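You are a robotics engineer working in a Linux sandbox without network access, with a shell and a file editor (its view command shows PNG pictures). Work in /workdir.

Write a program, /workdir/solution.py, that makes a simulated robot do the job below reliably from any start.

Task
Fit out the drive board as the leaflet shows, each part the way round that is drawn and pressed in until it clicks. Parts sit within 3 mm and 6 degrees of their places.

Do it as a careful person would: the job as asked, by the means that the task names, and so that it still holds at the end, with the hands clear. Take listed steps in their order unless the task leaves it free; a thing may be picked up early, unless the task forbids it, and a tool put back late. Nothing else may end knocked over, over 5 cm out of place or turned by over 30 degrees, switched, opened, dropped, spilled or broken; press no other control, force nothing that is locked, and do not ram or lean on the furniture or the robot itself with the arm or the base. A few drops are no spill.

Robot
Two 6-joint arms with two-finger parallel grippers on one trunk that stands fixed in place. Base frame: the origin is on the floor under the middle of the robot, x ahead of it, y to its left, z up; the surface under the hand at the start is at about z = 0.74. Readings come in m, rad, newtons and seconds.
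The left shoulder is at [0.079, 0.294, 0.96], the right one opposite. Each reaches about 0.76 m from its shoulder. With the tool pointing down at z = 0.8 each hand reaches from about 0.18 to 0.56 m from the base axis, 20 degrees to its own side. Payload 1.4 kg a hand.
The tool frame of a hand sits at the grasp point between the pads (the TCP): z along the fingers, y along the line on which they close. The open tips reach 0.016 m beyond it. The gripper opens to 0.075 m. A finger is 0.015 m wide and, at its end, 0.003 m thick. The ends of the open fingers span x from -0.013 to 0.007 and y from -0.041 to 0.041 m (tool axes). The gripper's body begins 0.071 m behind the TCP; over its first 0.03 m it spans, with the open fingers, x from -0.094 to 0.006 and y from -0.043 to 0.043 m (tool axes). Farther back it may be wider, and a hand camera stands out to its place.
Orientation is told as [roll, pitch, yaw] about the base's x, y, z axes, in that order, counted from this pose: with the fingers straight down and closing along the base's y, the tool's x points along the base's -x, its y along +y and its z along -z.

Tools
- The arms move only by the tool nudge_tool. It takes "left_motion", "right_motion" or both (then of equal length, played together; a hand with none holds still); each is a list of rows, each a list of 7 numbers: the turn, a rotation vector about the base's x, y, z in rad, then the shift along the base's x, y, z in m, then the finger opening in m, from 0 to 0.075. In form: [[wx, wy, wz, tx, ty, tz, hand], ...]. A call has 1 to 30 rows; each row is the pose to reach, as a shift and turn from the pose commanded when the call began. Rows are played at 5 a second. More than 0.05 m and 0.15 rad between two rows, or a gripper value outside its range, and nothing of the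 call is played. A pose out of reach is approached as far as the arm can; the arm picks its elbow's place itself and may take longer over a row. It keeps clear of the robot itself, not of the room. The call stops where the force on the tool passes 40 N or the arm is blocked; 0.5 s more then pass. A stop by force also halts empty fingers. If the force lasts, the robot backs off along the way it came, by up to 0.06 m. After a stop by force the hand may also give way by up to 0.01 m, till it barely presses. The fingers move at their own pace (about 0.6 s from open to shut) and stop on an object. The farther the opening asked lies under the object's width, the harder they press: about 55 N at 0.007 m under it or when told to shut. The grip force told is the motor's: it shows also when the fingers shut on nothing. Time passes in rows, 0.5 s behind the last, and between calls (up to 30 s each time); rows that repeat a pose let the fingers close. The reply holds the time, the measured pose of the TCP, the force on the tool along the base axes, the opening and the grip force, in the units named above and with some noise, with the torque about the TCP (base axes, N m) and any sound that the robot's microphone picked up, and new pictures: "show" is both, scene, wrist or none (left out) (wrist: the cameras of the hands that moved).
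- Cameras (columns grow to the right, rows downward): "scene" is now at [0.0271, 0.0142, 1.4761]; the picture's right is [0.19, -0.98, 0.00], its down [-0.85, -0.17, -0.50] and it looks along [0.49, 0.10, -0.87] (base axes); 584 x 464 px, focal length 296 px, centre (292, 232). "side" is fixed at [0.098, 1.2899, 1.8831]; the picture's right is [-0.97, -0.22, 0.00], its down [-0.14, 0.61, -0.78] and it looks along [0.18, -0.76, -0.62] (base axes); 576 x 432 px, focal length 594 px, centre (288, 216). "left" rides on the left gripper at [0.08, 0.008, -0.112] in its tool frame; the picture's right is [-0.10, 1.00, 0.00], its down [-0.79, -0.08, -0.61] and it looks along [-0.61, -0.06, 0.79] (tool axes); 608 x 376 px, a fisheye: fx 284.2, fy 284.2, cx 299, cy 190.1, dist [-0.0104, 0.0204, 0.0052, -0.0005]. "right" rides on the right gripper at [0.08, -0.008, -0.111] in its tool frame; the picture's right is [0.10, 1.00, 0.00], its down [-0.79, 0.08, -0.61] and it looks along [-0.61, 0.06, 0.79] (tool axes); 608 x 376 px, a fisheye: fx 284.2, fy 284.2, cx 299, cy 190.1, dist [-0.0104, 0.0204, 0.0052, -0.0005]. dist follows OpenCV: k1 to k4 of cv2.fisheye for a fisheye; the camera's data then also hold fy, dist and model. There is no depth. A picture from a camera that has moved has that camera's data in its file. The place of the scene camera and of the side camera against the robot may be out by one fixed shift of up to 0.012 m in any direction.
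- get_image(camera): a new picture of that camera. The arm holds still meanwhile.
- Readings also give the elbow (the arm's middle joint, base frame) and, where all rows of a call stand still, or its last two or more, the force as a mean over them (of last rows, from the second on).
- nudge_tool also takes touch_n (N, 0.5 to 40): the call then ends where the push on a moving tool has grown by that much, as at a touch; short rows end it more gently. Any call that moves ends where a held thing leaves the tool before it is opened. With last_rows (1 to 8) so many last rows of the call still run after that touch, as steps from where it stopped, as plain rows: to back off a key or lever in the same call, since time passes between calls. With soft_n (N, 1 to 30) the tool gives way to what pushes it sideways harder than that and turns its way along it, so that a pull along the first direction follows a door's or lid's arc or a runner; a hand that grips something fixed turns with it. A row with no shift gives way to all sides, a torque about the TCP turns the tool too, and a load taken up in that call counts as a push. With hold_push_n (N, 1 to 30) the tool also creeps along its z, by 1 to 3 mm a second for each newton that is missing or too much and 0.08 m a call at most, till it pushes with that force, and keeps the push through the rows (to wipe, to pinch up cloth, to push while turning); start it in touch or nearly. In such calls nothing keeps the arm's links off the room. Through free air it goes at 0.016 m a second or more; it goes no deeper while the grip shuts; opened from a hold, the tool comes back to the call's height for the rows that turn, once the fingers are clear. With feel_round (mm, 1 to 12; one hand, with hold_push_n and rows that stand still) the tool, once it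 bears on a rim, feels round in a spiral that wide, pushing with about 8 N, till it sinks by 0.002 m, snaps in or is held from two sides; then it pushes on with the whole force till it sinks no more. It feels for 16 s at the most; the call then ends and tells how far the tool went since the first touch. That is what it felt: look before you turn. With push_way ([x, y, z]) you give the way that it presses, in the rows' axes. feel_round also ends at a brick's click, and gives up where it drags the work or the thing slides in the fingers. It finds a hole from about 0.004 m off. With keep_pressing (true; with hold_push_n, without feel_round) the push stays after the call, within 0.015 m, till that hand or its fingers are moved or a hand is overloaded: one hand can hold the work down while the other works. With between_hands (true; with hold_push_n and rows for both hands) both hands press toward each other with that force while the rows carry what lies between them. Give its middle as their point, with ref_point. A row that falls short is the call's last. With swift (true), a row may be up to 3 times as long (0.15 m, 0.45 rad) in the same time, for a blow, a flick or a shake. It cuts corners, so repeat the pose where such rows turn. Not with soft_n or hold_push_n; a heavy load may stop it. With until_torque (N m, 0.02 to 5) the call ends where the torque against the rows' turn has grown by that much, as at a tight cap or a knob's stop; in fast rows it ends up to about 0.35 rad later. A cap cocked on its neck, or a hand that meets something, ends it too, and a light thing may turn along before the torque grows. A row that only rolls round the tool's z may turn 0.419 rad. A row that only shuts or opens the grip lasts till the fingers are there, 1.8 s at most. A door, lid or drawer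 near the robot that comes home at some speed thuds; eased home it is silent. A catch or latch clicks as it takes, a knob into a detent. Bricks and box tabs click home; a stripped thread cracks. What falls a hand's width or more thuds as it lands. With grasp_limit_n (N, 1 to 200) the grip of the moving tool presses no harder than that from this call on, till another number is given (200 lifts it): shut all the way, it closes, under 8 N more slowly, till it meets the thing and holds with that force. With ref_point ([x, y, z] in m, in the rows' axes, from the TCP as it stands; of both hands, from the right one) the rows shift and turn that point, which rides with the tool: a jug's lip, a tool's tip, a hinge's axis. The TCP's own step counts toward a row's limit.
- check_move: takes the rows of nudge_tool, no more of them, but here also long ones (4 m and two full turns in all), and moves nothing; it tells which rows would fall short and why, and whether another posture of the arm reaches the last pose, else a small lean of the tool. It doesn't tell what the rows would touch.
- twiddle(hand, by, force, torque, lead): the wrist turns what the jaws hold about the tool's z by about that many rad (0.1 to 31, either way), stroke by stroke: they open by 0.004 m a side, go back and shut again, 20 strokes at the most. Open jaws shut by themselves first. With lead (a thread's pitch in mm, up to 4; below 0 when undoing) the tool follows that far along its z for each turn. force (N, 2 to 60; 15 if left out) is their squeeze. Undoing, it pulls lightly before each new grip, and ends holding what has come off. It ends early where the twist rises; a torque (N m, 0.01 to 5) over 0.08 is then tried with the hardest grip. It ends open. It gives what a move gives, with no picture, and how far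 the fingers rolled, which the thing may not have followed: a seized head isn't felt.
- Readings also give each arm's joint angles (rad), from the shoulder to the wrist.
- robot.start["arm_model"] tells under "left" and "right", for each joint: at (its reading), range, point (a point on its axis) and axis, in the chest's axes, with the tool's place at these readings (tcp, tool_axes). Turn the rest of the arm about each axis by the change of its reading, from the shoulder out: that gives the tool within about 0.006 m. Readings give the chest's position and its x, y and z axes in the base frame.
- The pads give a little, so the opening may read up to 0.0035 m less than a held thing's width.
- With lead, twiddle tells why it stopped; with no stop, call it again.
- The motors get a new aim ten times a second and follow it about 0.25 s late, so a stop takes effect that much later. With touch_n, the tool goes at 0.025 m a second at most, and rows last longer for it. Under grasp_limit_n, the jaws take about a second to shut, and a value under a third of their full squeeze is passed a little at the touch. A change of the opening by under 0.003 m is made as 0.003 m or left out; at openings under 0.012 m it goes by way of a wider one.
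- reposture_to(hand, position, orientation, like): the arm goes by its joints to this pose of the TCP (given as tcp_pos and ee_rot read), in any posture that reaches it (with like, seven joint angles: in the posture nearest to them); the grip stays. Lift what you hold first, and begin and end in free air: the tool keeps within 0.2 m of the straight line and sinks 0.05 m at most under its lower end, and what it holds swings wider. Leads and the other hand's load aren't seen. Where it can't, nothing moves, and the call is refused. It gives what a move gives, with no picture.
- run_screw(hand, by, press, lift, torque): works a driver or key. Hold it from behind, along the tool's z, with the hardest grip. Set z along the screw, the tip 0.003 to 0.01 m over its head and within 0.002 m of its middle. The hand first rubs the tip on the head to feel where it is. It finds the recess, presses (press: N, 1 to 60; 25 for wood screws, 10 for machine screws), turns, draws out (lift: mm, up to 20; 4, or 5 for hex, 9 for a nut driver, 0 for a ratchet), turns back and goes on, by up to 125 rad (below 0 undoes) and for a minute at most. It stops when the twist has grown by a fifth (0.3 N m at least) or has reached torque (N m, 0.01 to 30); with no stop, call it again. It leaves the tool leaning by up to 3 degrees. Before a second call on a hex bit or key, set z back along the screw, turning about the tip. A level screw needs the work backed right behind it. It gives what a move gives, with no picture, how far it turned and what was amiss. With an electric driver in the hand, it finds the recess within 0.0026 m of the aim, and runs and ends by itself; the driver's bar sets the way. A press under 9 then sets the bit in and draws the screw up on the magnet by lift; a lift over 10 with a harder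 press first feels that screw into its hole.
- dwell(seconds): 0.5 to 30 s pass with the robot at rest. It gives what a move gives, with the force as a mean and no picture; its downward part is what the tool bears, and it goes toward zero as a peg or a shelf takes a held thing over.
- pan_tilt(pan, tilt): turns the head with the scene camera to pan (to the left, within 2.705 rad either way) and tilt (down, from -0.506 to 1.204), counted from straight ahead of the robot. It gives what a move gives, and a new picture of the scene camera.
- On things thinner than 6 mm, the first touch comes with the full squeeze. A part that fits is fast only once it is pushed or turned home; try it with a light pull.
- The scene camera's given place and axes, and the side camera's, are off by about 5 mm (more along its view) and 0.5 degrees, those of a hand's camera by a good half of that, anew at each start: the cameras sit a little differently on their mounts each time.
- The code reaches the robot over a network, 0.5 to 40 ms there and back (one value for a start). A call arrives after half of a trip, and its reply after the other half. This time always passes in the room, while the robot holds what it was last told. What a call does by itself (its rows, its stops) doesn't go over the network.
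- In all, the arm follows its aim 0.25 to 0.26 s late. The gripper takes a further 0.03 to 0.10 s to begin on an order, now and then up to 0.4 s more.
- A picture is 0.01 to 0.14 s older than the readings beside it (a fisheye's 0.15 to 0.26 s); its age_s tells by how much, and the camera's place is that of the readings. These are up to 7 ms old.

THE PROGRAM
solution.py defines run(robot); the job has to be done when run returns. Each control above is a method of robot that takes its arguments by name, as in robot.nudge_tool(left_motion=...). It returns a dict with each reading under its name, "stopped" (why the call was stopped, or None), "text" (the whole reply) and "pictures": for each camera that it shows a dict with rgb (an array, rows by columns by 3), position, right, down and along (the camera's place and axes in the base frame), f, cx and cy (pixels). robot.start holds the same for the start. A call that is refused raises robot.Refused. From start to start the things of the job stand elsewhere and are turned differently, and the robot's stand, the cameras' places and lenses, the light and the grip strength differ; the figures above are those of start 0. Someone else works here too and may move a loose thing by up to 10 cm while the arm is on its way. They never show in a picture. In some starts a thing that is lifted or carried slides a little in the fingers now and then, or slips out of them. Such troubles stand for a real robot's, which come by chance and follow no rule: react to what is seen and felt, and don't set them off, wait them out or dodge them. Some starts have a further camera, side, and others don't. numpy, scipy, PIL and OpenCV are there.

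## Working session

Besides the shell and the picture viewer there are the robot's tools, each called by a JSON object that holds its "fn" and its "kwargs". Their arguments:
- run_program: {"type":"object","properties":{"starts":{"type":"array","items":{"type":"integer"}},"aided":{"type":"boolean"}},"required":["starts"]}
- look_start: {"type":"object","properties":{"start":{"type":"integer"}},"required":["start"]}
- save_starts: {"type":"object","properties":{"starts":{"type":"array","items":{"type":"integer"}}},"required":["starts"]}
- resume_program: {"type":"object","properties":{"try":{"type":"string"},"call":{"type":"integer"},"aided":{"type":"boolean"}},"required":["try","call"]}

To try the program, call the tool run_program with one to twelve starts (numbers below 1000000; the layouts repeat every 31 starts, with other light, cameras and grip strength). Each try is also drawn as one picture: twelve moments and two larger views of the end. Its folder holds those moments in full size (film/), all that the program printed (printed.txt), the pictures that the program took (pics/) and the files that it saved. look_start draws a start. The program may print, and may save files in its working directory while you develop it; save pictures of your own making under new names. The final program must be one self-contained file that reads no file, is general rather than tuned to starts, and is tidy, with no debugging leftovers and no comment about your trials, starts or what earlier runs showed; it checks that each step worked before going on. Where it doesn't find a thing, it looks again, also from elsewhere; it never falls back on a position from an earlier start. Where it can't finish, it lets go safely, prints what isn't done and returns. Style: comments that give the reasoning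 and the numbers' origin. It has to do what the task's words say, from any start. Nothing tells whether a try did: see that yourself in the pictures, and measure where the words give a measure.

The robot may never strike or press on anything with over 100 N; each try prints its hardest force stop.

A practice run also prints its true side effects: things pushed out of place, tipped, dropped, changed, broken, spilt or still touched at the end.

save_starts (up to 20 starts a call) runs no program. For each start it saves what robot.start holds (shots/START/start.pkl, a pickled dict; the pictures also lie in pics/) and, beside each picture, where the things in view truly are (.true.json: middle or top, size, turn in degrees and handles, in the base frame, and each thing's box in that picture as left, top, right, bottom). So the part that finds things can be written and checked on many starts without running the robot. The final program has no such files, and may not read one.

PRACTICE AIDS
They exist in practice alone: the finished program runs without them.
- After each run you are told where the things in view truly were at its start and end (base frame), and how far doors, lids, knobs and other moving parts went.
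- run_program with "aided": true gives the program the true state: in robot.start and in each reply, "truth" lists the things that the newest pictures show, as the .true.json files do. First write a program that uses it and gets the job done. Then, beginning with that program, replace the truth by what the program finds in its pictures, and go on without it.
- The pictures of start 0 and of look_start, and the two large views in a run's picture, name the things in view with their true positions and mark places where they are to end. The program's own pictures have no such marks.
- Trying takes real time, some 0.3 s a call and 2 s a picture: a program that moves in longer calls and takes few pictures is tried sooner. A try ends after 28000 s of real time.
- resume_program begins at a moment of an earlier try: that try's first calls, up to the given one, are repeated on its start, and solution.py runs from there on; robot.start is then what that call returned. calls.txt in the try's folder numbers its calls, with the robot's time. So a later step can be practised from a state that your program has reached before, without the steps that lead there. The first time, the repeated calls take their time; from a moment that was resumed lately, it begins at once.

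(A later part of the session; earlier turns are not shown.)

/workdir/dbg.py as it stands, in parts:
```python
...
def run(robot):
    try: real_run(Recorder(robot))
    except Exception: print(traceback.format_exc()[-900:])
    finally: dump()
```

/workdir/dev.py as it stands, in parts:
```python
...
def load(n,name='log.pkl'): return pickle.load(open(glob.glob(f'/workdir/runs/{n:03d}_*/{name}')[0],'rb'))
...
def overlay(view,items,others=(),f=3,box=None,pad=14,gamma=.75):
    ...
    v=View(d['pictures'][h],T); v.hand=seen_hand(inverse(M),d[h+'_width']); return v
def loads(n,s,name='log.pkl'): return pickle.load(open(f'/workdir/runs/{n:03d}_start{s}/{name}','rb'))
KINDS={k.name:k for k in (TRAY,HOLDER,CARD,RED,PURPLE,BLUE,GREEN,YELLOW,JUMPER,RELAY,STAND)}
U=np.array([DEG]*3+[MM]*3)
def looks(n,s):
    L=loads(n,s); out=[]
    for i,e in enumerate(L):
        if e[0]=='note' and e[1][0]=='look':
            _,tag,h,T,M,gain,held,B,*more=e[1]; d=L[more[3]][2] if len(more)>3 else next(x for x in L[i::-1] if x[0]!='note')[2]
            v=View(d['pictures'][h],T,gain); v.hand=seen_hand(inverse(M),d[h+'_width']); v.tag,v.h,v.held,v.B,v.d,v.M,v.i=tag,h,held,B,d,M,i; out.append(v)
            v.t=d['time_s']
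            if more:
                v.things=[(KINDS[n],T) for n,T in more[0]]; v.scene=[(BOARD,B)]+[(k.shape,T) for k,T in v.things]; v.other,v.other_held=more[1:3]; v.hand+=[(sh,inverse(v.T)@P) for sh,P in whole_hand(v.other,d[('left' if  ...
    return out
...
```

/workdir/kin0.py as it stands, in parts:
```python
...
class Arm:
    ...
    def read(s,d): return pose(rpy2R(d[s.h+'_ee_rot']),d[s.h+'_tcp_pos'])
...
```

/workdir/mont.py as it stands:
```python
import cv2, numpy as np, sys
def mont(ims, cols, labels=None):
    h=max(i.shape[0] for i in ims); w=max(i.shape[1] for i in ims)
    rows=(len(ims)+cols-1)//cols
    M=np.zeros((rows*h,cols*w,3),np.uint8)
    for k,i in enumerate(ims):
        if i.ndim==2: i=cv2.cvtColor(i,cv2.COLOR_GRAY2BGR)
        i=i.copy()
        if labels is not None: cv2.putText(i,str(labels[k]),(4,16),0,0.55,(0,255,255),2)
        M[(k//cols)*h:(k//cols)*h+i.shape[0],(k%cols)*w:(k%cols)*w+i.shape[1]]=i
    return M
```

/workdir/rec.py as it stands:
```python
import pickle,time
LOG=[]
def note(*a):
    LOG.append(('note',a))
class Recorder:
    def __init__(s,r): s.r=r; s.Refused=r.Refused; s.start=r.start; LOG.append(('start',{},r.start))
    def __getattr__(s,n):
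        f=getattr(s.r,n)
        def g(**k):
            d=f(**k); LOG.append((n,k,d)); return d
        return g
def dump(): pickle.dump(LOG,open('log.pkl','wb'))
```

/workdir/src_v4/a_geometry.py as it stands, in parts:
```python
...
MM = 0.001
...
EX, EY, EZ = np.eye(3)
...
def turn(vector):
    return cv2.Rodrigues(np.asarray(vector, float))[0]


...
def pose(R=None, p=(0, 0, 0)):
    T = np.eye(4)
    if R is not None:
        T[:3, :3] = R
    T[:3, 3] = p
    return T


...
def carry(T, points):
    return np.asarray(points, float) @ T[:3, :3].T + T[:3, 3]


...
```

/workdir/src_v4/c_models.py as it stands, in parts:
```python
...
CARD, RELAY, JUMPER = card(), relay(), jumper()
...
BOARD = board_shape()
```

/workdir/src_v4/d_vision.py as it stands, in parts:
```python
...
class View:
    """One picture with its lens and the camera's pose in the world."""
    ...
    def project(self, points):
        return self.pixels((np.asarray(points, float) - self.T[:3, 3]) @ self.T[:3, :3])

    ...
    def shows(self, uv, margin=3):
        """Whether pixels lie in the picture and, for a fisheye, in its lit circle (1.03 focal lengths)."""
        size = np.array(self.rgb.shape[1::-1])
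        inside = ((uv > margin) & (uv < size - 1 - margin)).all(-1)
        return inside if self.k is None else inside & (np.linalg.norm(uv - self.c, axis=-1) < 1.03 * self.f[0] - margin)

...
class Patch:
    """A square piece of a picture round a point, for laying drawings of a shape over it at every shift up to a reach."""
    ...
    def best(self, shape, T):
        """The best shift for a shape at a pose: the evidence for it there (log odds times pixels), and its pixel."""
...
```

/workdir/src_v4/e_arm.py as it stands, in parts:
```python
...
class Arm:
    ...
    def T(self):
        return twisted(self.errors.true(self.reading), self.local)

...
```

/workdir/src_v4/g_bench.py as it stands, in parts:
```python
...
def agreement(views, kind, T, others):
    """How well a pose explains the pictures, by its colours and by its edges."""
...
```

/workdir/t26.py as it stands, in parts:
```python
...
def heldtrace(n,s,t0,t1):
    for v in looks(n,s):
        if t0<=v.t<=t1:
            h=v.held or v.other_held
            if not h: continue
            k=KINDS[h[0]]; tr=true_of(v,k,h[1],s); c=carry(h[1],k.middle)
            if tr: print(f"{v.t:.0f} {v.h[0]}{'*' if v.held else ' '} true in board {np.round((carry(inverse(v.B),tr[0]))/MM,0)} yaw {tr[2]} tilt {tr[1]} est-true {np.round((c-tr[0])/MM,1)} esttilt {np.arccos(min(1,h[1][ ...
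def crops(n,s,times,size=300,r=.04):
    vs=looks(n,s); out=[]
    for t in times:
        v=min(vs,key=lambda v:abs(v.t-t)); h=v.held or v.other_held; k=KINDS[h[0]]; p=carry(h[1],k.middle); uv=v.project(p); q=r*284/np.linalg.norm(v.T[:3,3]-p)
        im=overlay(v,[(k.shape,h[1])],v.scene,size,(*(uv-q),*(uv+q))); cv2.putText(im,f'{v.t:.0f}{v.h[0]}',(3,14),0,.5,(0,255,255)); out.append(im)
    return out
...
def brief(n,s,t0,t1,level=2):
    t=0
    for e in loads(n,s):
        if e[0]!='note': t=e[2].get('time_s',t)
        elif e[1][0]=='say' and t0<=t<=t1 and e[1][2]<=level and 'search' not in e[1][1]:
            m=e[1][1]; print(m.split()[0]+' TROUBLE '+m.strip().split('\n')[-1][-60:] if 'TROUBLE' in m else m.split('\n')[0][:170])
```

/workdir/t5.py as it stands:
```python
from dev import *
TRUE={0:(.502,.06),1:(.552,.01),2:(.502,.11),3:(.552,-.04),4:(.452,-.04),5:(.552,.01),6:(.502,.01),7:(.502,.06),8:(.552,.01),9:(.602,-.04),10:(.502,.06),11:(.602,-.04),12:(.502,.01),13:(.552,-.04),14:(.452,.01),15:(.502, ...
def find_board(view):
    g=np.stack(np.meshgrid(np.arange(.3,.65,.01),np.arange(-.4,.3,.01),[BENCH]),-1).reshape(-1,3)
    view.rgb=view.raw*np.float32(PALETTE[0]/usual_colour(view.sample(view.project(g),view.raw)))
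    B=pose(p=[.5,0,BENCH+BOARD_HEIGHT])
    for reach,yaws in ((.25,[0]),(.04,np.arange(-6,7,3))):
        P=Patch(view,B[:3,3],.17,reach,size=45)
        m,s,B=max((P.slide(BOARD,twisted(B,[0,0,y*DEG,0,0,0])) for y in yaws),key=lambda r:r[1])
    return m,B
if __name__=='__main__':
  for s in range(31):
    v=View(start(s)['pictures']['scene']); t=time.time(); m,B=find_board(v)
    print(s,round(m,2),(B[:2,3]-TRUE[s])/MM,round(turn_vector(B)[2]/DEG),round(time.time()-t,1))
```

```bash
cd /workdir; cat /tmp/t40.txt | grep -v lacks | cut -c1-150 | head -50; ls -la runs/014_start13 runs/014_start22; cat runs/014_start13/printed.txt | tail -5; tail -5 runs/014_start13/calls.txt
```

```text
  22 slide yellow fuse at [ 678. -109.] right F5 c6.2 lean 48 az 38  by [ 24. -42.] elbow 0.51 after 0
  22 take yellow fuse right  11.0 lean 50 az 44 close [-0.7  0.7  0. ] at [ 697. -156.  758.]
  22 take relay right  10.3 lean 54 az 21 close [-0.4  0.9  0. ] at [ 740. -258.  768.]
22 13 [4, 1, 1, 4, 2, 3, 4, 4, 4, 11, 3, 10, 4] 54
  16 slide relay at [677.  -1.] right F0 c11.8 lean 44 az 56  by [ 17. -62.] elbow 0.36 after 0
  16 take blue fuse left  8.4 lean 40 az -0 close [0. 1. 0.] at [615. 279. 762.]
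16 13 [6, 1, 1, 2, 2, 2, 5, 8, 6, 3, 3, 5, 5] 53
  0 take yellow fuse left  7.6 lean 36 az 7 close [-0.1  1.   0. ] at [625. 290. 759.]
  0 take loop jumper left  10.0 lean 42 az -70 close [0.9 0.3 0. ] at [616. 241. 758.]
0 13 [4, 1, 1, 1, 1, 2, 3, 4, 5, 8, 3, 3, 10] 39
  2 slide yellow fuse at [622. 182.] left F5 c3.7 lean 38 az -1  by [ 0. 32.] elbow 1.09 after 0
  2 slide yellow fuse at [622. 214.] left F5 c3.7 lean 48 az -38 by [ 0. 32.] elbow 1.13 after 0
  2 take yellow fuse left aside 7.3 lean 38 az 48 close [-0.7  0.7  0. ] at [621. 245. 759.]
  2 slide relay at [619.  45.] left F0 c4.7 lean 38 az -34 by [ 6. 23.] elbow 0.73 after 0
  2 take relay left aside 9.8 lean 42 az 4 close [-0.1  1.   0. ] at [619.  68. 763.]
2 13 [3, 1, 1, 1, 1, 1, 1, 7, 3, 3, 0, 3, 6] 347
6 13 [3, 1, 1, 2, 1, 2, 4, 3, 4, 4, 3, 3, 4] 182
  7 take loop jumper left  9.2 lean 30 az -69 close [-0.9 -0.4  0. ] at [635. 232. 759.]
7 13 [4, 1, 1, 4, 1, 1, 1, 4, 3, 4, 3, 3, 9] 236
  10 take relay left aside 10.6 lean 42 az 5 close [-0.1  1.  -0. ] at [626.  46. 763.]
  10 take loop jumper left  8.9 lean 48 az -26 close [0.4 0.9 0. ] at [495. 215. 761.]
10 13 [4, 1, 1, 2, 1, 1, 1, 5, 6, 3, 0, 3, 9] 190
12 13 [3, 1, 2, 4, 1, 1, 2, 4, 7, 4, 3, 3, 3] 31
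  15 slide yellow fuse at [618. -62.] right F5 c4.1 lean 54 az 53  by [  6. -23.] elbow 1.03 after 0
  15 take blue fuse left  9.0 lean 26 az -81 close [1.  0.2 0. ] at [584. 217. 760.]
15 13 [4, 1, 1, 1, 1, 1, 2, 9, 5, 7, 3, 3, 4] 84
  18 slide yellow fuse at [592.  87.] left F5 c3.3 lean 50 az -32 by [-12.  21.] elbow 1.47 after 0
  18 take yellow fuse left  10.5 lean 38 az -4 close [ 0.1  1.  -0. ] at [579. 108. 759.]
18 13 [1, 1, 1, 0, 1, 2, 4, 4, 3, 10, 3, 3, 4] 31
19 13 [3, 1, 1, 1, 1, 2, 3, 3, 5, 3, 3, 3, 3] 53
  21 take blue fuse left  8.1 lean 28 az -90 close [ 1. -0.  0.] at [546. 113. 762.]
  21 take yellow fuse right  8.0 lean 40 az 76 close [-1.   0.2  0. ] at [ 614. -195.  759.]
21 13 [2, 1, 1, 3, 1, 1, 1, 8, 4, 8, 3, 3, 7] 100
  23 take relay left aside 10.8 lean 36 az 3 close [-0.1  1.   0. ] at [624.  60. 759.]
23 13 [5, 1, 1, 3, 1, 2, 3, 6, 6, 6, 0, 3, 4] 62
26 13 [3, 1, 2, 4, 1, 1, 2, 4, 7, 4, 3, 4, 7] 74
28 13 [3, 1, 1, 4, 1, 1, 4, 3, 5, 5, 3, 3, 4] 51
  29 take loop jumper right aside 7.9 lean 36 az -16 close [0.3 1.  0. ] at [571. -45. 762.]
  29 take yellow fuse left aside 11.9 lean 28 az -5 close [ 0.1  1.  -0. ] at [570.   6. 760.]
29 13 [1, 1, 1, 1, 1, 0, 0, 3, 4, 3, 3, 3, 3] 61
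30 13 [3, 1, 1, 1, 1, 2, 2, 7, 5, 6, 3, 3, 4] 55
runs/014_start13:
total 1532
drwxr-xr-x  4 agent agent    4096 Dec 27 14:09 .
drwxr-xr-x 50 agent agent    4096 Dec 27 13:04 ..
-rw-r--r--  1 agent agent    9872 Jan  1  1970 calls.txt
drwxr-xr-x  2 agent agent    4096 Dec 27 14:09 film
-rw-r--r--  1 agent agent 1399778 Jan  1  1970 film.png
drwxr-xr-x  2 agent agent   12288 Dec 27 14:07 pics
-rw-r--r--  1 agent agent     284 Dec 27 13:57 printed.txt
-rw-r--r--  1 agent agent  124506 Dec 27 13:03 solution.py

runs/014_start22:
total 430004
drwxr-xr-x  4 agent agent      4096 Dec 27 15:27 .
drwxr-xr-x 50 agent agent      4096 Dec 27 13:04 ..
-rw-r--r--  1 agent agent     51203 Jan  1  1970 calls.txt
drwxr-xr-x  2 agent agent      4096 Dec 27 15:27 film
-rw-r--r--  1 agent agent   1325660 Jan  1  1970 film.png
-rw-r--r--  1 agent agent 438747586 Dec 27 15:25 log.pkl
drwxr-xr-x  2 agent agent     45056 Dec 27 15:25 pics
-rw-r--r--  1 agent agent      3245 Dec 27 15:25 printed.txt
-rw-r--r--  1 agent agent    124506 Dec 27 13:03 solution.py
t551 seek ['blue fuse']
Trying again: not in sight: blue fuse
t771 seek ['blue fuse']
Trying again: not in sight: blue fuse
t1003 seek ['blue fuse']
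430 1204.9 s nudge_tool
431 1205.6 s nudge_tool
432 1236.6 s nudge_tool
433 1238.3 s nudge_tool
434 1239.0 s nudge_tool
```

```bash
cd /workdir; dmesg 2>/dev/null | tail -5; cat /sys/fs/cgroup/memory.events 2>/dev/null; cat /sys/fs/cgroup/memory.max /sys/fs/cgroup/memory.peak 2>/dev/null; free -m; df -h /workdir | tail -1; ls runs/014_start13/pics | head -8; ls runs/014_start13/pics | tail -4; head -12 runs/014_start13/calls.txt; cat runs/014_start13/pics/$(ls runs/014_start13/pics | grep json | sed -n 9p); for s in 9 11 16 25 22 13 1 3 27 20 5 8; do stat -c "$s %y" runs/014_start$s/printed.txt; done
```

```text
               total        used        free      shared  buff/cache   available
Mem:            3984         350        3573          13         292        3634
Swap:              0           0           0
/dev/vda        252G  8.1G   74G  10% /
000_left.json
000_left.png
000_right.json
000_right.png
000_scene.json
000_scene.png
000_side.json
000_side.png
484_right.json
484_right.png
488_right.json
488_right.png
1 2.5 s nudge_tool
2 5.1 s nudge_tool
3 6.2 s pan_tilt
4 9.1 s nudge_tool
5 9.8 s nudge_tool
6 11.9 s nudge_tool
7 12.6 s nudge_tool
8 15.8 s nudge_tool
9 16.5 s nudge_tool
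10 20.2 s nudge_tool
11 20.9 s nudge_tool
12 24.4 s nudge_tool
{"position": [0.5083, 0.1741, 0.965], "right": [0.9855, -0.091, 0.1432], "down": [-0.1655, -0.702, 0.6926], "along": [0.0374, -0.7064, -0.7069], "f": 284.2, "cx": 299.0, "cy": 190.1, "fy": 284.2, "dist": [-0.0104, 0.0204, 0.0052, -0.0005], "model": "fisheye", "age_s": 0.219}9 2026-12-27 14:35:20.447385947 +0000
11 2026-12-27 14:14:45.499441407 +0000
16 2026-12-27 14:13:22.131445151 +0000
25 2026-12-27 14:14:19.767442563 +0000
22 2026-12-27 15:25:41.491250276 +0000
13 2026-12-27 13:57:01.195489204 +0000
1 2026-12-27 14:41:13.643370086 +0000
3 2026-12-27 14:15:49.907438515 +0000
27 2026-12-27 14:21:17.883423786 +0000
20 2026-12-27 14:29:49.735400799 +0000
5 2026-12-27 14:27:07.443408088 +0000
8 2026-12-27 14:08:56.447457083 +0000
```

```bash
cd /workdir; cat src/b_shapes.py src/d_vision.py
```

```text
# ---------------------------------------------------------------- shapes made of convex solids

# Typical colours (RGB) of each material on upright faces and on top, in pictures that are balanced on the bench mat.
COLOURS = dict(
    mat=((90, 110, 100), (132, 157, 144)), pcb=((31, 60, 42), (52, 106, 72)), black=((16, 18, 16), (31, 31, 31)),
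    grey=((22, 25, 22), (62, 63, 62)), steel=((86, 92, 87), (155, 158, 152)), white=((88, 92, 80), (200, 197, 190)),
    red=((88, 35, 31), (144, 55, 53)), purple=((41, 30, 60), (81, 60, 116)), yellow=((98, 82, 24), (220, 195, 50)),
    green=((30, 75, 41), (64, 165, 90)), blue=((27, 50, 86), (72, 120, 200)), orange=((90, 46, 22), (219, 112, 57)),
    gold=((82, 68, 28), (145, 120, 47)), navy=((29, 38, 56), (43, 55, 82)), pink=((94, 57, 59), (185, 131, 140)),
    socket=((18, 55, 25), (70, 140, 88)), finger=((44, 45, 44), (52, 53, 52)), wire=((60, 25, 22), (108, 55, 46)),
    blade=((70, 75, 71), (135, 139, 134)))
MATERIALS = list(COLOURS)
# A face is a material on an upright side (even numbers) or on top (odd ones).
PALETTE = np.array(list(COLOURS.values()), float).reshape(-1, 3)
MAT_SHADE, MAT_FACE, PCB_FACE = 0, 1, 3


def looks_of(material):
    """A material's side and top as usual, and in two rarer looks: tops glare in the lamp, and metal mirrors what is near."""
    side, top = np.array(COLOURS[material], float)
    if material == "blade":
        return [side, 0.35 * side, 0.9 * PALETTE[MAT_FACE]], [top, 0.35 * top, top + 85]
    if material in ("steel", "gold"):
        return [side, (side + COLOURS["mat"][1]) / 2, 0.9 * PALETTE[MAT_FACE]], [top, top + 50, (250, 250, 245)]
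    glare = 0 if material in ("mat", "finger") else 35
    return [side] * 3, [top, top + glare, top + 2.3 * glare]


LOOKS = np.array([looks_of(material) for material in MATERIALS]).reshape(-1, 3, 3)
LOOK_ODDS = np.float32([1, 0.7, 0.5])


class Solid:
    """The convex hull of some points (mm), with its face planes and its sharp edges (m)."""

    def __init__(self, points, material, edges=True):
        self.points = np.asarray(points, float) * MM
        self.material = MATERIALS.index(material)
        equations = ConvexHull(self.points).equations
        self.planes = equations[np.unique(equations.round(5) + 0.0, axis=0, return_index=True)[1]]
        self.centre = self.points.mean(0)
        self.radius = np.linalg.norm(self.points - self.centre, axis=1).max()
        on = np.abs(self.points @ self.planes[:, :3].T + self.planes[:, 3]) < 1e-7
        pairs = itertools.combinations(range(len(self.points)), 2)
        self.edges = [(i, j) for i, j in pairs if edges and (on[i] & on[j]).sum() >= 2]


def box(xs, ys, zs, material, edges=True):
    """A box from its ranges in mm; a single number stands for that width about zero."""
    spans = [(-s / 2, s / 2) if np.isscalar(s) else s for s in (xs, ys, zs)]
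    return Solid(list(itertools.product(*spans)), material, edges)


def about(middle, width):
    return middle - width / 2, middle + width / 2


class Shape:
    """A rigid set of solids, with points spread along their edges for fitting to pictures."""

    def __init__(self, solids, spacing=1.5):
        self.solids = solids
        self.corners = np.vstack([s.points for s in solids])
        self.centres = np.array([s.centre for s in solids])
        self.radii = np.array([s.radius for s in solids])
        rows = [np.zeros((0, 7))]
        for k, s in enumerate(solids):
            for i, j in s.edges:
                a, b = s.points[i], s.points[j]
                n = int(min(np.linalg.norm(b - a) / (spacing * MM), 60))
                f = (np.arange(n)[:, None] + 1) / (n + 1)
                rows.append(np.c_[a + f * (b - a), np.tile(unit(b - a), (n, 1)), np.full(n, k)])
        rows = np.vstack(rows)
        self.edge_points, self.edge_ways, self.edge_solid = rows[:, :3], rows[:, 3:6], rows[:, 6].astype(int)


def cast(scene, origin, rays):
    """First hits of unit rays on a list of (shape, pose): depth, thing, solid, material and face normal."""
    n = len(rays)
    depth, normal = np.full(n, np.inf), np.zeros((n, 3))
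    thing, solid, material = np.full((3, n), -1)
    for number, (shape, T) in enumerate(scene):
        o, d = (origin - T[:3, 3]) @ T[:3, :3], rays @ T[:3, :3]
        to = shape.centres - o
        reach = np.sqrt(np.maximum((to ** 2).sum(1) - shape.radii ** 2, 0))
        near = to @ d.T >= np.where(reach > 0, reach, -np.inf)[:, None]
        for k in np.flatnonzero(near.any(1)):
            s, idx = shape.solids[k], np.flatnonzero(near[k])
            rate = s.planes[:, :3] @ d[idx].T + 1e-15
            t = -(s.planes[:, :3] @ o + s.planes[:, 3])[:, None] / rate
            enter = np.where(rate < 0, t, -np.inf)
            first = enter.max(0)
            hit = (first < np.where(rate > 0, t, np.inf).min(0)) & (first > 0) & (first < depth[idx])
            idx = idx[hit]
            depth[idx], thing[idx], solid[idx], material[idx] = first[hit], number, k, s.material
            normal[idx] = s.planes[enter[:, hit].argmax(0), :3] @ T[:3, :3].T
    return depth, thing, solid, material, normal


# ---------------------------------------------------------------- pictures and fitting


def tone(rgb):
    """Log colour as (lightness, red-green, blue-green). Lightness counts less, since shade changes it."""
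    c = np.log(np.maximum(rgb, 0) + 14.0)
    return np.stack([0.2 * c.sum(-1), c[..., 0] - c[..., 1], c[..., 2] - c[..., 1]], -1)


class View:
    """One picture with its lens and the camera's pose in the world."""

    def __init__(self, picture, T=None, gain=None):
        self.raw = np.asarray(picture["rgb"], np.float32)
        self.reliable_gain, self.gain = gain is not None, np.ones(3) if gain is None else gain
        self.rgb = self.raw * np.float32(self.gain)
        self.f = np.array([picture["f"], picture.get("fy", picture["f"])])
        self.c = np.array([picture["cx"], picture["cy"]]) - 0.5
        self.k = picture.get("dist")
        self.told = pose(np.c_[picture["right"], picture["down"], picture["along"]], picture["position"])
        self.told[:3, :3] = Rotation.from_matrix(self.told[:3, :3]).as_matrix()
        self.T = self.told if T is None else T
        self.hand = []  # the gripper's own shapes, in the camera's frame

    def bend(self, angle):
        a, k = angle ** 2, self.k
        return angle * (1 + a * (k[0] + a * (k[1] + a * (k[2] + a * k[3]))))

    def pixels(self, points):
        """Pixels of points that are given in the camera's frame."""
        if self.k is None:
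            return self.c + self.f * points[..., :2] / np.maximum(points[..., 2:], 1e-6)
        r = np.hypot(points[..., :1], points[..., 1:2]) + 1e-12
        return self.c + self.f * points[..., :2] / r * self.bend(np.arctan2(r, points[..., 2:]))

    def project(self, points):
        return self.pixels((np.asarray(points, float) - self.T[:3, 3]) @ self.T[:3, :3])

    def rays(self, uv):
        xy = (np.reshape(uv, (-1, 2)) - self.c) / self.f
        if self.k is None:
            return unit(np.c_[xy, np.ones(len(xy))]) @ self.T[:3, :3].T
        r = np.linalg.norm(xy, axis=1, keepdims=True) + 1e-12
        table = np.linspace(0, 1.5, 600)
        angle = np.interp(r, self.bend(table), table)
        return np.c_[xy / r * np.sin(angle), np.cos(angle)] @ self.T[:3, :3].T

    def on_plane(self, uv, z):
        d = self.rays(uv)
        return self.T[:3, 3] + d * ((z - self.T[2, 3]) / np.minimum(d[:, 2:], -1e-3))

    def shows(self, uv, margin=3):
        """Whether pixels lie in the picture and, for a fisheye, in its lit circle (1.03 focal lengths)."""
        size = np.array(self.rgb.shape[1::-1])
        inside = ((uv > margin) & (uv < size - 1 - margin)).all(-1)
        return inside if self.k is None else inside & (np.linalg.norm(uv - self.c, axis=-1) < 1.03 * self.f[0] - margin)

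    def sample(self, uv, image=None):
        flat = np.float32(uv).reshape(-1, 2)
        count = len(flat)
        flat = np.vstack([flat, np.zeros((256 - count % 256, 2), np.float32)]).reshape(-1, 256, 2)
        out = cv2.remap(self.rgb if image is None else image, flat, None, cv2.INTER_CUBIC)
        return out.reshape(flat.shape[0] * 256, -1)[:count].reshape(*np.shape(uv)[:-1], -1)

    def with_hand(self, scene):
        return list(scene) + [(shape, self.T @ T) for shape, T in self.hand]


def painted(material, normal):
    """Expected colours of faces in each of their looks, between those of a side and those of a top."""
    up = np.clip(normal[..., 2:, None], 0, 1)
    return LOOKS[2 * material] * (1 - up) + LOOKS[2 * material + 1] * up


class Edges:
    """Where a shape's visible edges may lie in a picture: a few candidates on the normal of each edge point."""

    def __init__(self, view, shape, T, others, reach):
        self.view = view
        points, ways = carry(T, shape.edge_points), shape.edge_ways @ T[:3, :3].T
        uv = view.project(points)
        along = view.project(points + 0.2 * MM * ways) - uv
        keep = np.flatnonzero(view.shows(uv, 4) & (np.linalg.norm(along, axis=1) > 0.03))
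        uv, across = uv[keep], unit(along[keep])[:, ::-1] * [1, -1]
        # Rays to both sides tell what an edge parts. Edges with another within 1.6 px blur into it and are left out.
        probes = uv[:, None] + across[:, None] * np.array([-1.6, -0.15, 0.15, 1.6])[:, None]
        hits = cast(view.with_hand([(shape, T)] + list(others)), view.T[:3, 3], view.rays(probes))
        depth, thing, solid, material, normal = (h.reshape(len(keep), 4, *h.shape[1:]) for h in hits)
        alike = (material[:, 1:] == material[:, :-1]) & (np.abs(np.diff(normal, axis=1)).sum(-1) < 0.3)
        distance = np.linalg.norm(points[keep] - view.T[:3, 3], axis=1)[:, None]
        own = (thing == 0) & (solid == shape.edge_solid[keep, None]) & (np.abs(depth - distance) < 0.012 * distance)
        hidden = (depth[:, 1:3] < 0.988 * distance).any(1)
        good = alike[:, 0] & alike[:, 2] & ~alike[:, 1] & own[:, 1:3].any(1) & ~hidden
        self.index = keep[good]
        self.points, self.uv, self.across = shape.edge_points[self.index], uv[good], across[good]
        material, normal = material[good, 1:3], normal[good, 1:3]
        self.crease = material[:, 0] == material[:, 1]
        self.offset, self.worth = self.search(material, tone(painted(material, normal)), reach)

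    def search(self, material, expected, reach, most=3):
        if not len(self.uv):
            return np.zeros((2, 0, most))
        s = np.arange(-reach - 2, reach + 2.1, 0.5)
        line = self.uv[:, None] + self.across[:, None] * s[:, None]
        side = self.across[:, None, ::-1] * [0.8, -0.8]
        profile = self.view.sample(np.stack([line - side, line, line + side])).mean(0)
        step = np.linalg.norm(profile[:, 5:-3] - profile[:, 3:-5], axis=-1)
        low = np.linalg.norm(profile[:, 4:-4] - profile[:, 2:-6], axis=-1)
        high = np.linalg.norm(profile[:, 6:-2] - profile[:, 4:-4], axis=-1)
        peak = (step >= low) & (step > high)
        offset = s[4:-4] + 0.25 * (low - high) / np.minimum(low + high - 2 * step, -1e-6) * peak
        # An edge counts by its contrast and by how much more each side looks like its own face than the other side does.
        sides = tone(np.stack([profile[:, 1:-7], profile[:, 7:-1]]))
        misses = sides[:, None, None] - np.float32(expected).transpose(1, 2, 0, 3)[None, :, :, :, None]
        miss = (np.sqrt(np.einsum("...k,...k", misses, misses)) + 0.2 * (1 - LOOK_ODDS)[:, None, None]).min(2)
        known = (material >= 0).T[:, :, None]
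        better = (known[0] * (miss[1, 0] - miss[0, 0]) + known[1] * (miss[0, 1] - miss[1, 1])) / known.sum(0)
        worst = np.maximum(known[0] * miss[0, 0], known[1] * miss[1, 1])
        order = np.where(self.crease[:, None], 0.4, 1 / (1 + np.exp(-np.clip(better / 0.05, -20, 20))))
        worth = peak * step ** 2 / (step ** 2 + 14 ** 2) * order / (1 + (worst / 0.6) ** 4)
        best = np.argsort(-worth / (1 + (offset / (reach + 1)) ** 2), axis=1)[:, :most]
        return np.take_along_axis(offset, best, 1), np.take_along_axis(worth, best, 1)

    def travel(self, T):
        """How far (px) the edge points have moved along their normals with the shape at pose T."""
        return ((self.view.project(carry(T, self.points)) - self.uv) * self.across).sum(1)

    def match(self, T, spread):
        """For each edge point the way (px) to its likeliest candidate, and that candidate's weight."""
        miss = self.offset - self.travel(T)[:, None]
        weight = self.worth / (1 + (miss / spread) ** 2) ** 2
        best = weight.argmax(1)[:, None]
        return np.take_along_axis(miss, best, 1)[:, 0], np.take_along_axis(weight, best, 1)[:, 0]


class Fit:
    """A fitted pose, the share of visible edge points that found their edge, their number, and the pose's information."""

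    def __init__(self, T, share, count, information):
        self.T, self.share, self.count, self.information = T, share, count, information


def stiffness(turns, shifts, R=np.eye(3)):
    """Information matrix of a pose that is known to these deviations (degrees, mm) along the axes of R."""
    frame = np.kron(np.eye(2), R[:3, :3])
    deviation = np.r_[np.broadcast_to(turns, 3) * DEG, np.broadcast_to(shifts, 3) * MM]
    return frame @ np.diag(deviation ** -2.0) @ frame.T


def fit_edges(views, shape, T, prior, others=(), reaches=(6, 3), anchor=None):
    """Move a shape till its edges lie on those in the pictures; the prior holds it toward the anchor."""
    anchor = T if anchor is None else anchor
    for reach in reaches:
        found = [Edges(view, shape, T, others, reach) for view in views]
        slopes = [np.stack([e.travel(twisted(T, 1e-4 * d)) for d in np.eye(6)], 1) / 1e-4 for e in found]
        J = np.vstack(slopes)
        for spread in np.geomspace(reach, 0.7, 8):
            miss, weight = np.hstack([e.match(T, spread) for e in found])
            # Neighbouring points share their errors, so each is taken as good to about a pixel only.
            information = J.T @ (J * weight[:, None])
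            step = np.linalg.solve(information + prior, J.T @ (weight * miss) + prior @ twist_between(T, anchor))
            T = twisted(T, step)
    weight = np.hstack([e.match(T, 1.0)[1] for e in found])
    sharp = ~np.hstack([e.crease for e in found])
    return Fit(T, weight[sharp].sum() / max(sharp.sum(), 8), int(sharp.sum()), information)


def usual_colour(colours):
    """The commonest colour among samples, by a mean shift from their median."""
    tones = tone(colours)
    middle = np.median(tones, 0)
    for width in (0.25, 0.18, 0.12, 0.09, 0.07, 0.07):
        weight = np.exp(-0.5 * (((tones - middle) / [2, 1, 1] / width) ** 2).sum(1)) + 1e-12
        middle = weight @ tones / weight.sum()
    return weight @ colours / weight.sum()


def tone_scale(face, colour):
    """The matrix that turns a miss in tone from a face's colour into deviations.

    Gloss and the camera's saturation change a colour's strength by a quarter, its hue much less. Dark faces are noisy,
    and light differs most on metal and on sides. The mat is the colour that pictures are balanced on.
    """
    _, a, b = tone(colour)
    strength, noise = np.hypot(a, b), 2.5 / (colour.mean() + 14)
    light = 0.2 if MATERIALS[face // 2] in ("steel", "gold", "black", "finger") or face % 2 == 0 else 0.16
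    spread = (light, 0.06, 0.04) if face <= MAT_FACE else (light, 0.035 + noise + 0.27 * strength, 0.035 + noise + 0.08 * strength)
    c, s = unit(np.array([a + 1e-6, b]))
    return np.array([[1, 0, 0], [0, c, s], [0, -s, c]]) / np.array(spread)[:, None]


LOOK_TONES = np.float32(tone(LOOKS))
LOOK_SCALES = np.float32([[tone_scale(face, colour) for colour in looks] for face, looks in enumerate(LOOKS)])


def likeness(tones, face):
    """How much (0 to 1) some tones look like a face."""
    misses = [(tones - usual) @ scale.T for usual, scale in zip(LOOK_TONES[face], LOOK_SCALES[face])]
    return np.maximum.reduce([odds * np.exp(-0.5 * np.einsum("...k,...k", m, m)) for odds, m in zip(LOOK_ODDS, misses)])


def ordinariness(tones, faces):
    """How much pixels look like the mat, lit or in shade, or like whatever else is known to be there."""
    result = np.maximum(likeness(tones, MAT_FACE), likeness(tones, MAT_SHADE))
    for face in np.unique(faces[faces > MAT_FACE]):
        where = faces == face
        result[where] = np.maximum(result[where], likeness(tones[where], face))
    return result


def faces_of(hits):
    return np.where(hits[3] >= 0, 2 * hits[3] + (hits[4][:, 2] > 0.5), -1)


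class Patch:
    """A square piece of a picture round a point, for laying drawings of a shape over it at every shift up to a reach."""

    def __init__(self, view, point, radius, reach, others=(), size=22):
        self.view, self.point = view, point
        distance = np.linalg.norm(point - view.T[:3, 3])
        per_metre = view.f[0] / distance * (1.15 if view.k is not None else 1.35)
        self.stride = max(1.0, radius * per_metre / size)
        inner, self.play = (int(r * per_metre / self.stride) + 1 for r in (radius, reach))
        steps = np.arange(-inner - self.play, inner + self.play + 1) * self.stride
        self.centre = view.project(point)
        uv = self.centre + np.stack(np.meshgrid(steps, steps), -1)
        self.tones = tone(view.sample(uv, cv2.GaussianBlur(view.rgb, (0, 0), 0.3 * self.stride)))
        self.rays = view.rays(uv[self.play:-self.play, self.play:-self.play])
        self.side = 2 * inner + 1
        hits = cast(view.with_hand(others), view.T[:3, 3], view.rays(uv))
        behind = faces_of(hits).reshape(uv.shape[:2])
        self.open = view.shows(uv, 1) & (hits[0].reshape(uv.shape[:2]) > distance - 0.3 * radius)
        self.without, self.evidence = ordinariness(self.tones, behind), {}

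    def best(self, shape, T):
        """The best shift for a shape at a pose: the evidence for it there (log odds times pixels), and its pixel."""
        faces = faces_of(cast([(shape, T)], self.view.T[:3, 3], self.rays)).reshape(self.side, self.side)
        total = np.zeros((2 * self.play + 1,) * 2, np.float32)
        for face in np.unique(faces[faces >= 0]):
            if face not in self.evidence:
                odds = (likeness(self.tones, face) + 0.04) / (self.without + 0.1)
                self.evidence[face] = np.float32(np.log(odds) * self.open)
            total += cv2.matchTemplate(self.evidence[face], np.float32(faces == face), cv2.TM_CCORR)
        _, score, _, at = cv2.minMaxLoc(total)
        return score / max((faces >= 0).sum(), 1), score * self.stride ** 2, self.centre + (np.array(at) - self.play) * self.stride

    def slide(self, shape, T):
        """As best, but with the pose slid level to where it fits."""
        mean, score, pixel = self.best(shape, T)
        return mean, score, shifted(T, self.view.on_plane(pixel, self.point[2])[0] - self.point)

    def preference(self, shape, A, B):
        """How much better pose A explains the colours than pose B, where both cover the picture."""
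        inner = np.s_[self.play:-self.play, self.play:-self.play]
        hits = [cast([(shape, T)], self.view.T[:3, 3], self.rays) for T in (A, B)]
        misses = [((tone(painted(h[3], h[4])[:, 0]) - self.tones[inner].reshape(-1, 3)) ** 2).sum(1) for h in hits]
        both = (hits[0][3] >= 0) & (hits[1][3] >= 0) & self.open[inner].ravel()
        return (misses[1] - misses[0])[both].sum() * self.stride ** 2
```

```bash
cd /workdir; python3 - <<'E'
import re
p='rec.py'; open(p,'w').write('''import pickle,time
LOG=[]; STREAM=open('log.pkl','wb'); TIME_CAP=[1700]
class Cut(BaseException): pass
def keep(e):
    pickle.dump(e,STREAM); STREAM.flush()
    LOG.append(e if e[0]=='note' else (e[0],None,{k:v for k,v in e[2].items() if k not in('pictures','truth')}))
def note(*a): keep(('note',a))
class Recorder:
    def __init__(s,r): s.r=r; s.Refused=r.Refused; s.start=r.start; keep(('start',{},r.start))
    def __getattr__(s,n):
        f=getattr(s.r,n)
        def g(**k):
            d=f(**k); d['cpu']=time.process_time(); keep((n,k,d))
            if d['time_s']>TIME_CAP[0]: raise Cut()
            return d
        return g
def dump(): STREAM.close()
''')
p='dbg.py'; s=open(p).read()
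s=s.replace("    except Exception: print(traceback.format_exc()[-900:])\n    finally: dump()","    except Cut: print('CUT')\n    except Exception: print(traceback.format_exc()[-900:])\n    finally: dump(); print(f'cpu {time.process_time():.0f}')")
open(p,'w').write(s)
p='dev.py'; s=open(p).read()
s=s.replace("def loads(n,s,name='log.pkl'): return pickle.load(open(f'/workdir/runs/{n:03d}_start{s}/{name}','rb'))","""@functools.lru_cache(1)
def loads(n,s,name='log.pkl'):
    f=open(f'/workdir/runs/{n:03d}_start{s}/{name}','rb'); L=[pickle.load(f)]
    if isinstance(L[0],list): return L[0]
    while True:
        try: L.append(pickle.load(f))
        except Exception: return L""")
s=s.replace("def looks(n,s):\n","def looks(n,s,t0=0,t1=1e9):\n").replace("            v=View(d['pictures'][h],T,gain);","            if not t0<=d['time_s']<=t1: continue\n            v=View(d['pictures'][h],T,gain);")
open(p,'w').write(s)
p='t26.py'; s=open(p).read()
s=s.replace("for v in looks(n,s):\n        if t0","for v in looks(n,s,t0,t1):\n        if t0").replace("vs=looks(n,s); out=[]","vs=looks(n,s,min(times)-5,max(times)+5); out=[]")
open(p,'w').write(s)
E
python3 - <<'E'
from t26 import *
brief(14,22,1150,1425)
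heldtrace(14,22,1180,1300)
E
```

```text
  lined [ 0.  -0.1 -0.1 -0.4  0.1 -1.4] looks 6
  press True from [-0.  -0.2 -0.1 -0.1 -0.1  9.2]
  let go at [ 0.   0.  -0.2  0.2  0.1 -0. ]
  t1167 refit [-0.  -0.  -0.2  0.9  0.   0.1] 0.82 local [ 0.1  0.   0.1 -0.3  0.  -0. ]
t1167 take relay right cost 3.4  at [ 393. -177.  754.]
  t1180 refit [-0.2  0.1 -0.8  0.6  0.   0.4] 0.88 local [-0.2  0.3 -0.   0.3 -0.9 -0.3]
  t1182 refit [-0.1  0.1 -0.6  0.5  0.5  0.7] 0.74 local [-0.3  0.2  0.1  0.4  0.2  0.2]
t1185 grasp right lean 48 az -42 close [0.7 0.7 0. ] at [ 385. -170.  759.] w 28.0/27.1
t1186 pass
  t1200 held2 [ 0.3 -1.8  2.3  3.1 -5.2 -3.4] 0.40 w27.1
t1218 grasp left lean 69 az -78 close [1.  0.1 0.3] at [293.  91. 951.] w 28.0/39.6
t1220 TROUBLE n_path>.Trouble: the left hand didn't get the relay as meant
t1220 pass
  t1232 held2 [-6.4 -0.2  2.7  1.4  5.5  4.4] 0.40 w27.1
t1246 grasp left lean 65 az -82 close [-0.3  0.4 -0.9] at [301.  97. 861.] w 28.0/28.1
t1254 plug brake left lean 18 az -90 close [ 1.  0. -0.] at [476.   7. 810.]
  watcher True eye [  15. -320.  162.] lean 40 az 90 close [-1. -0.  0.] at [ 483. -184.  908.]
  t1267 held2 [ 0.8 -1.4 -1.   1.  -1.8 -2.3] 0.38 w27.4
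  t1275 held2 [-0.2 -2.3  0.5  1.1 -0.3 -0.2] 0.32 w27.4
  t1281 held2 [ 0.3 -0.6  0.2  0.5  1.   0.5] 0.31 w27.4
  lined [ 0.  -0.1 -0.2 -0.  -0.3  0.6] looks 5
  press False from [-0.3  0.2 -0.2 -1.9 -0.7 10.3]
t1291 no click relay
  t1294 held2 [-0.8  0.2  0.7 -0.2 -1.2 -0.3] 0.43 w27.4
  t1302 held2 [ 0.   0.2 -0.2 -0.  -0.  -0. ] 0.35 w27.1
  t1307 held2 [ 0.4 -0.2 -0.1  0.1  0.8  0.2] 0.32 w27.1
  lined [-0.3 -0.3 -0.   0.3 -0.9  0.4] looks 6
  press False from [-0.8 -0.3 -0.  -0.7 -0.9 10.4]
t1322 no click relay
  t1325 held2 [-0.6  0.8  0.3 -0.5 -0.7 -0. ] 0.42 w27.1
  t1332 held2 [ 0.5 -0.1  0.1 -0.  -0.  -0.4] 0.32 w27.1
  t1336 held2 [-0.4 -0.7  1.9 -0.2 -3.3 -2.5] 0.32 w27.1
  lined [ 0.2 -0.2  0.  -0.1 -0.3 -0. ] looks 5
  press False from [ 0.2 -0.3  0.   0.1 -0.4  8.2]
t1350 no click relay
t1351 TROUBLE <run_path>.Trouble: the relay didn't click in
t1352 stage lean 18 az -75 close [ 0.9  0.5 -0.1] at [313.  96. 786.]
  let go at [-0.   0.1 -0.  -0.  -0.   0.4]
  t1369 refit [-0.3 -0.3 -2.1 -1.5  2.7 -1.2] 0.53 local [ 0.1 -0.1 -0.2  0.6 -0.6 -1.9]
t1369 take relay left cost 1.5  at [314.  90. 757.]
  t1378 refit [-0.3  0.1 -0.7 -1.3  0.5  0.6] 0.70 local [ 0.1  0.1  0.1 -0.2  0.2 -0.3]
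  t1380 refit [ 0.2  0.1  0.3 -0.  -0.1  0.6] 0.53 local [ 0.   0.2 -0.1 -0.1 -0.2  0.1]
t1382 grasp left lean 18 az 26 close [-0.5  0.9 -0. ] at [310.  89. 775.] w 28.0/27.1
t1384 plug brake left lean 18 az -0 close [ 0.  1. -0.] at [473.   3. 805.]
  watcher True eye [  13. -292.   93.] lean 50 az 90 close [-1.  0.  0.] at [ 481. -152.  863.]
  t1393 held2 [ 0.3  0.2  0.1 -0.3 -0.   0.4] 0.37 w27.1
  t1401 held2 [-0.5  2.5 -0.1 -1.6  0.  -0.2] 0.37 w27.1
  t1407 held2 [ 0.3 -0.7  0.1  0.6  0.1 -0.2] 0.32 w27.1
  lined [-0.2 -0.   0.1 -0.4 -1.4  0.7] looks 6
  press False from [-0.2  0.1  0.1 -0.8 -1.2  9.9]
t1423 no click relay
1199 r* true in board [-231.   65.  171.] yaw -105.0 tilt 53 est-true [-0.   0.9  2.7] esttilt 52
1200 l  true in board [-232.   65.  171.] yaw -105.0 tilt 53 est-true [1.  0.9 2.7] esttilt 52
1204 l  true in board [-232.   65.  171.] yaw -105.0 tilt 53 est-true [ 3.  -4.5 -0.9] esttilt 52
1207 l  true in board [-232.   65.  170.] yaw -105.0 tilt 53 est-true [ 3.  -4.5  0.1] esttilt 52
1210 l  true in board [-232.   65.  170.] yaw -105.0 tilt 53 est-true [ 3.  -4.5  0. ] esttilt 52
1231 r* true in board [-230.   69.   82.] yaw -61.0 tilt 64 est-true [-0.7 -6.1 -1. ] esttilt 62
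1232 l  true in board [-230.   69.   82.] yaw -61.0 tilt 64 est-true [-0.7 -6.1 -1. ] esttilt 62
1237 l  true in board [-230.   69.   82.] yaw -61.0 tilt 64 est-true [-0.2  0.6  1.5] esttilt 68
1240 l  true in board [-231.   69.   82.] yaw -61.0 tilt 64 est-true [0.8 0.6 1.5] esttilt 68
1243 l  true in board [-231.   69.   82.] yaw -61.0 tilt 64 est-true [0.8 0.6 1.4] esttilt 68
1266 l* true in board [-55.  -1.  53.] yaw -179.0 tilt 6 est-true [-1.   2.2  2.6] esttilt 0
1267 r  true in board [-55.  -1.  53.] yaw -179.0 tilt 6 est-true [-1.   2.2  2.5] esttilt 0
1274 l* true in board [-54.  -3.  40.] yaw -179.0 tilt 4 est-true [-1.  -0.4 -0.6] esttilt 1
1275 r  true in board [-55.  -3.  39.] yaw -179.0 tilt 4 est-true [-0.  -0.4  0.3] esttilt 1
1280 l* true in board [-54.  -1.  34.] yaw -179.0 tilt 2 est-true [ 0.3 -0.4 -0.5] esttilt 0
1281 r  true in board [-54.  -1.  34.] yaw -179.0 tilt 2 est-true [ 0.3 -0.4 -0.5] esttilt 0
1284 l* true in board [-55.  -3.  34.] yaw -179.0 tilt 1 est-true [-0.   0.6 -0.3] esttilt 0
1293 l* true in board [-54.  -4.  51.] yaw -179.0 tilt 1 est-true [0.  0.6 0.2] esttilt 1
1294 r  true in board [-54.  -4.  51.] yaw -179.0 tilt 1 est-true [0.  0.6 0.2] esttilt 1
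```

```bash
cd /workdir; python3 - <<'E'
from t26 import *
for e in loads(14,22):
    if e[0]=='note' and e[1][0]=='say' and 'search relay' in e[1][1]: print(e[1][1])
vs=looks(14,22,0,50)+looks(14,22,1167,1184); out=[]
for v in vs:
    ts=[T for k,T in looks(14,22,1167,1184)[-1].things if k is RELAY]; T=min(ts,key=lambda T:T[0,3])
    p=carry(T,RELAY.middle); uv=v.project(p); q=.03*284/np.linalg.norm(v.T[:3,3]-p)
    if v.shows(uv,5):
        Q=pose(turn(EZ*np.pi/2)); o=[(BOARD,v.B)]
        sc=[agreement([v],RELAY,P,o) for P in (T,T@Q)]; ev=[Patch(v,p,RELAY.radius,MM,o,size=40).best(RELAY.shape,P)[1] for P in (T,T@Q)]
        im=overlay(v,[],[],300,(*(uv-q),*(uv+q))); cv2.putText(im,f'{v.t:.0f}{v.h[0]} {sc[0]:.2f} {sc[1]:.2f} {ev[0]:.0f} {ev[1]:.0f}',(3,14),0,.5,(0,255,255)); out.append(im)
print(T)
cv2.imwrite('v/a.png',mont(out,4))
E
```

```text
  search relay 2 [0.87, 0.81, -0.22, -0.4, -0.41] [array([ 718., -263.,  754.]), array([ 393., -177.,  754.])]
[[-0.   -0.66  0.75  0.38]
 [ 0.   -0.75 -0.66 -0.17]
 [ 1.    0.    0.    0.75]
 [ 0.    0.    0.    1.  ]]
```

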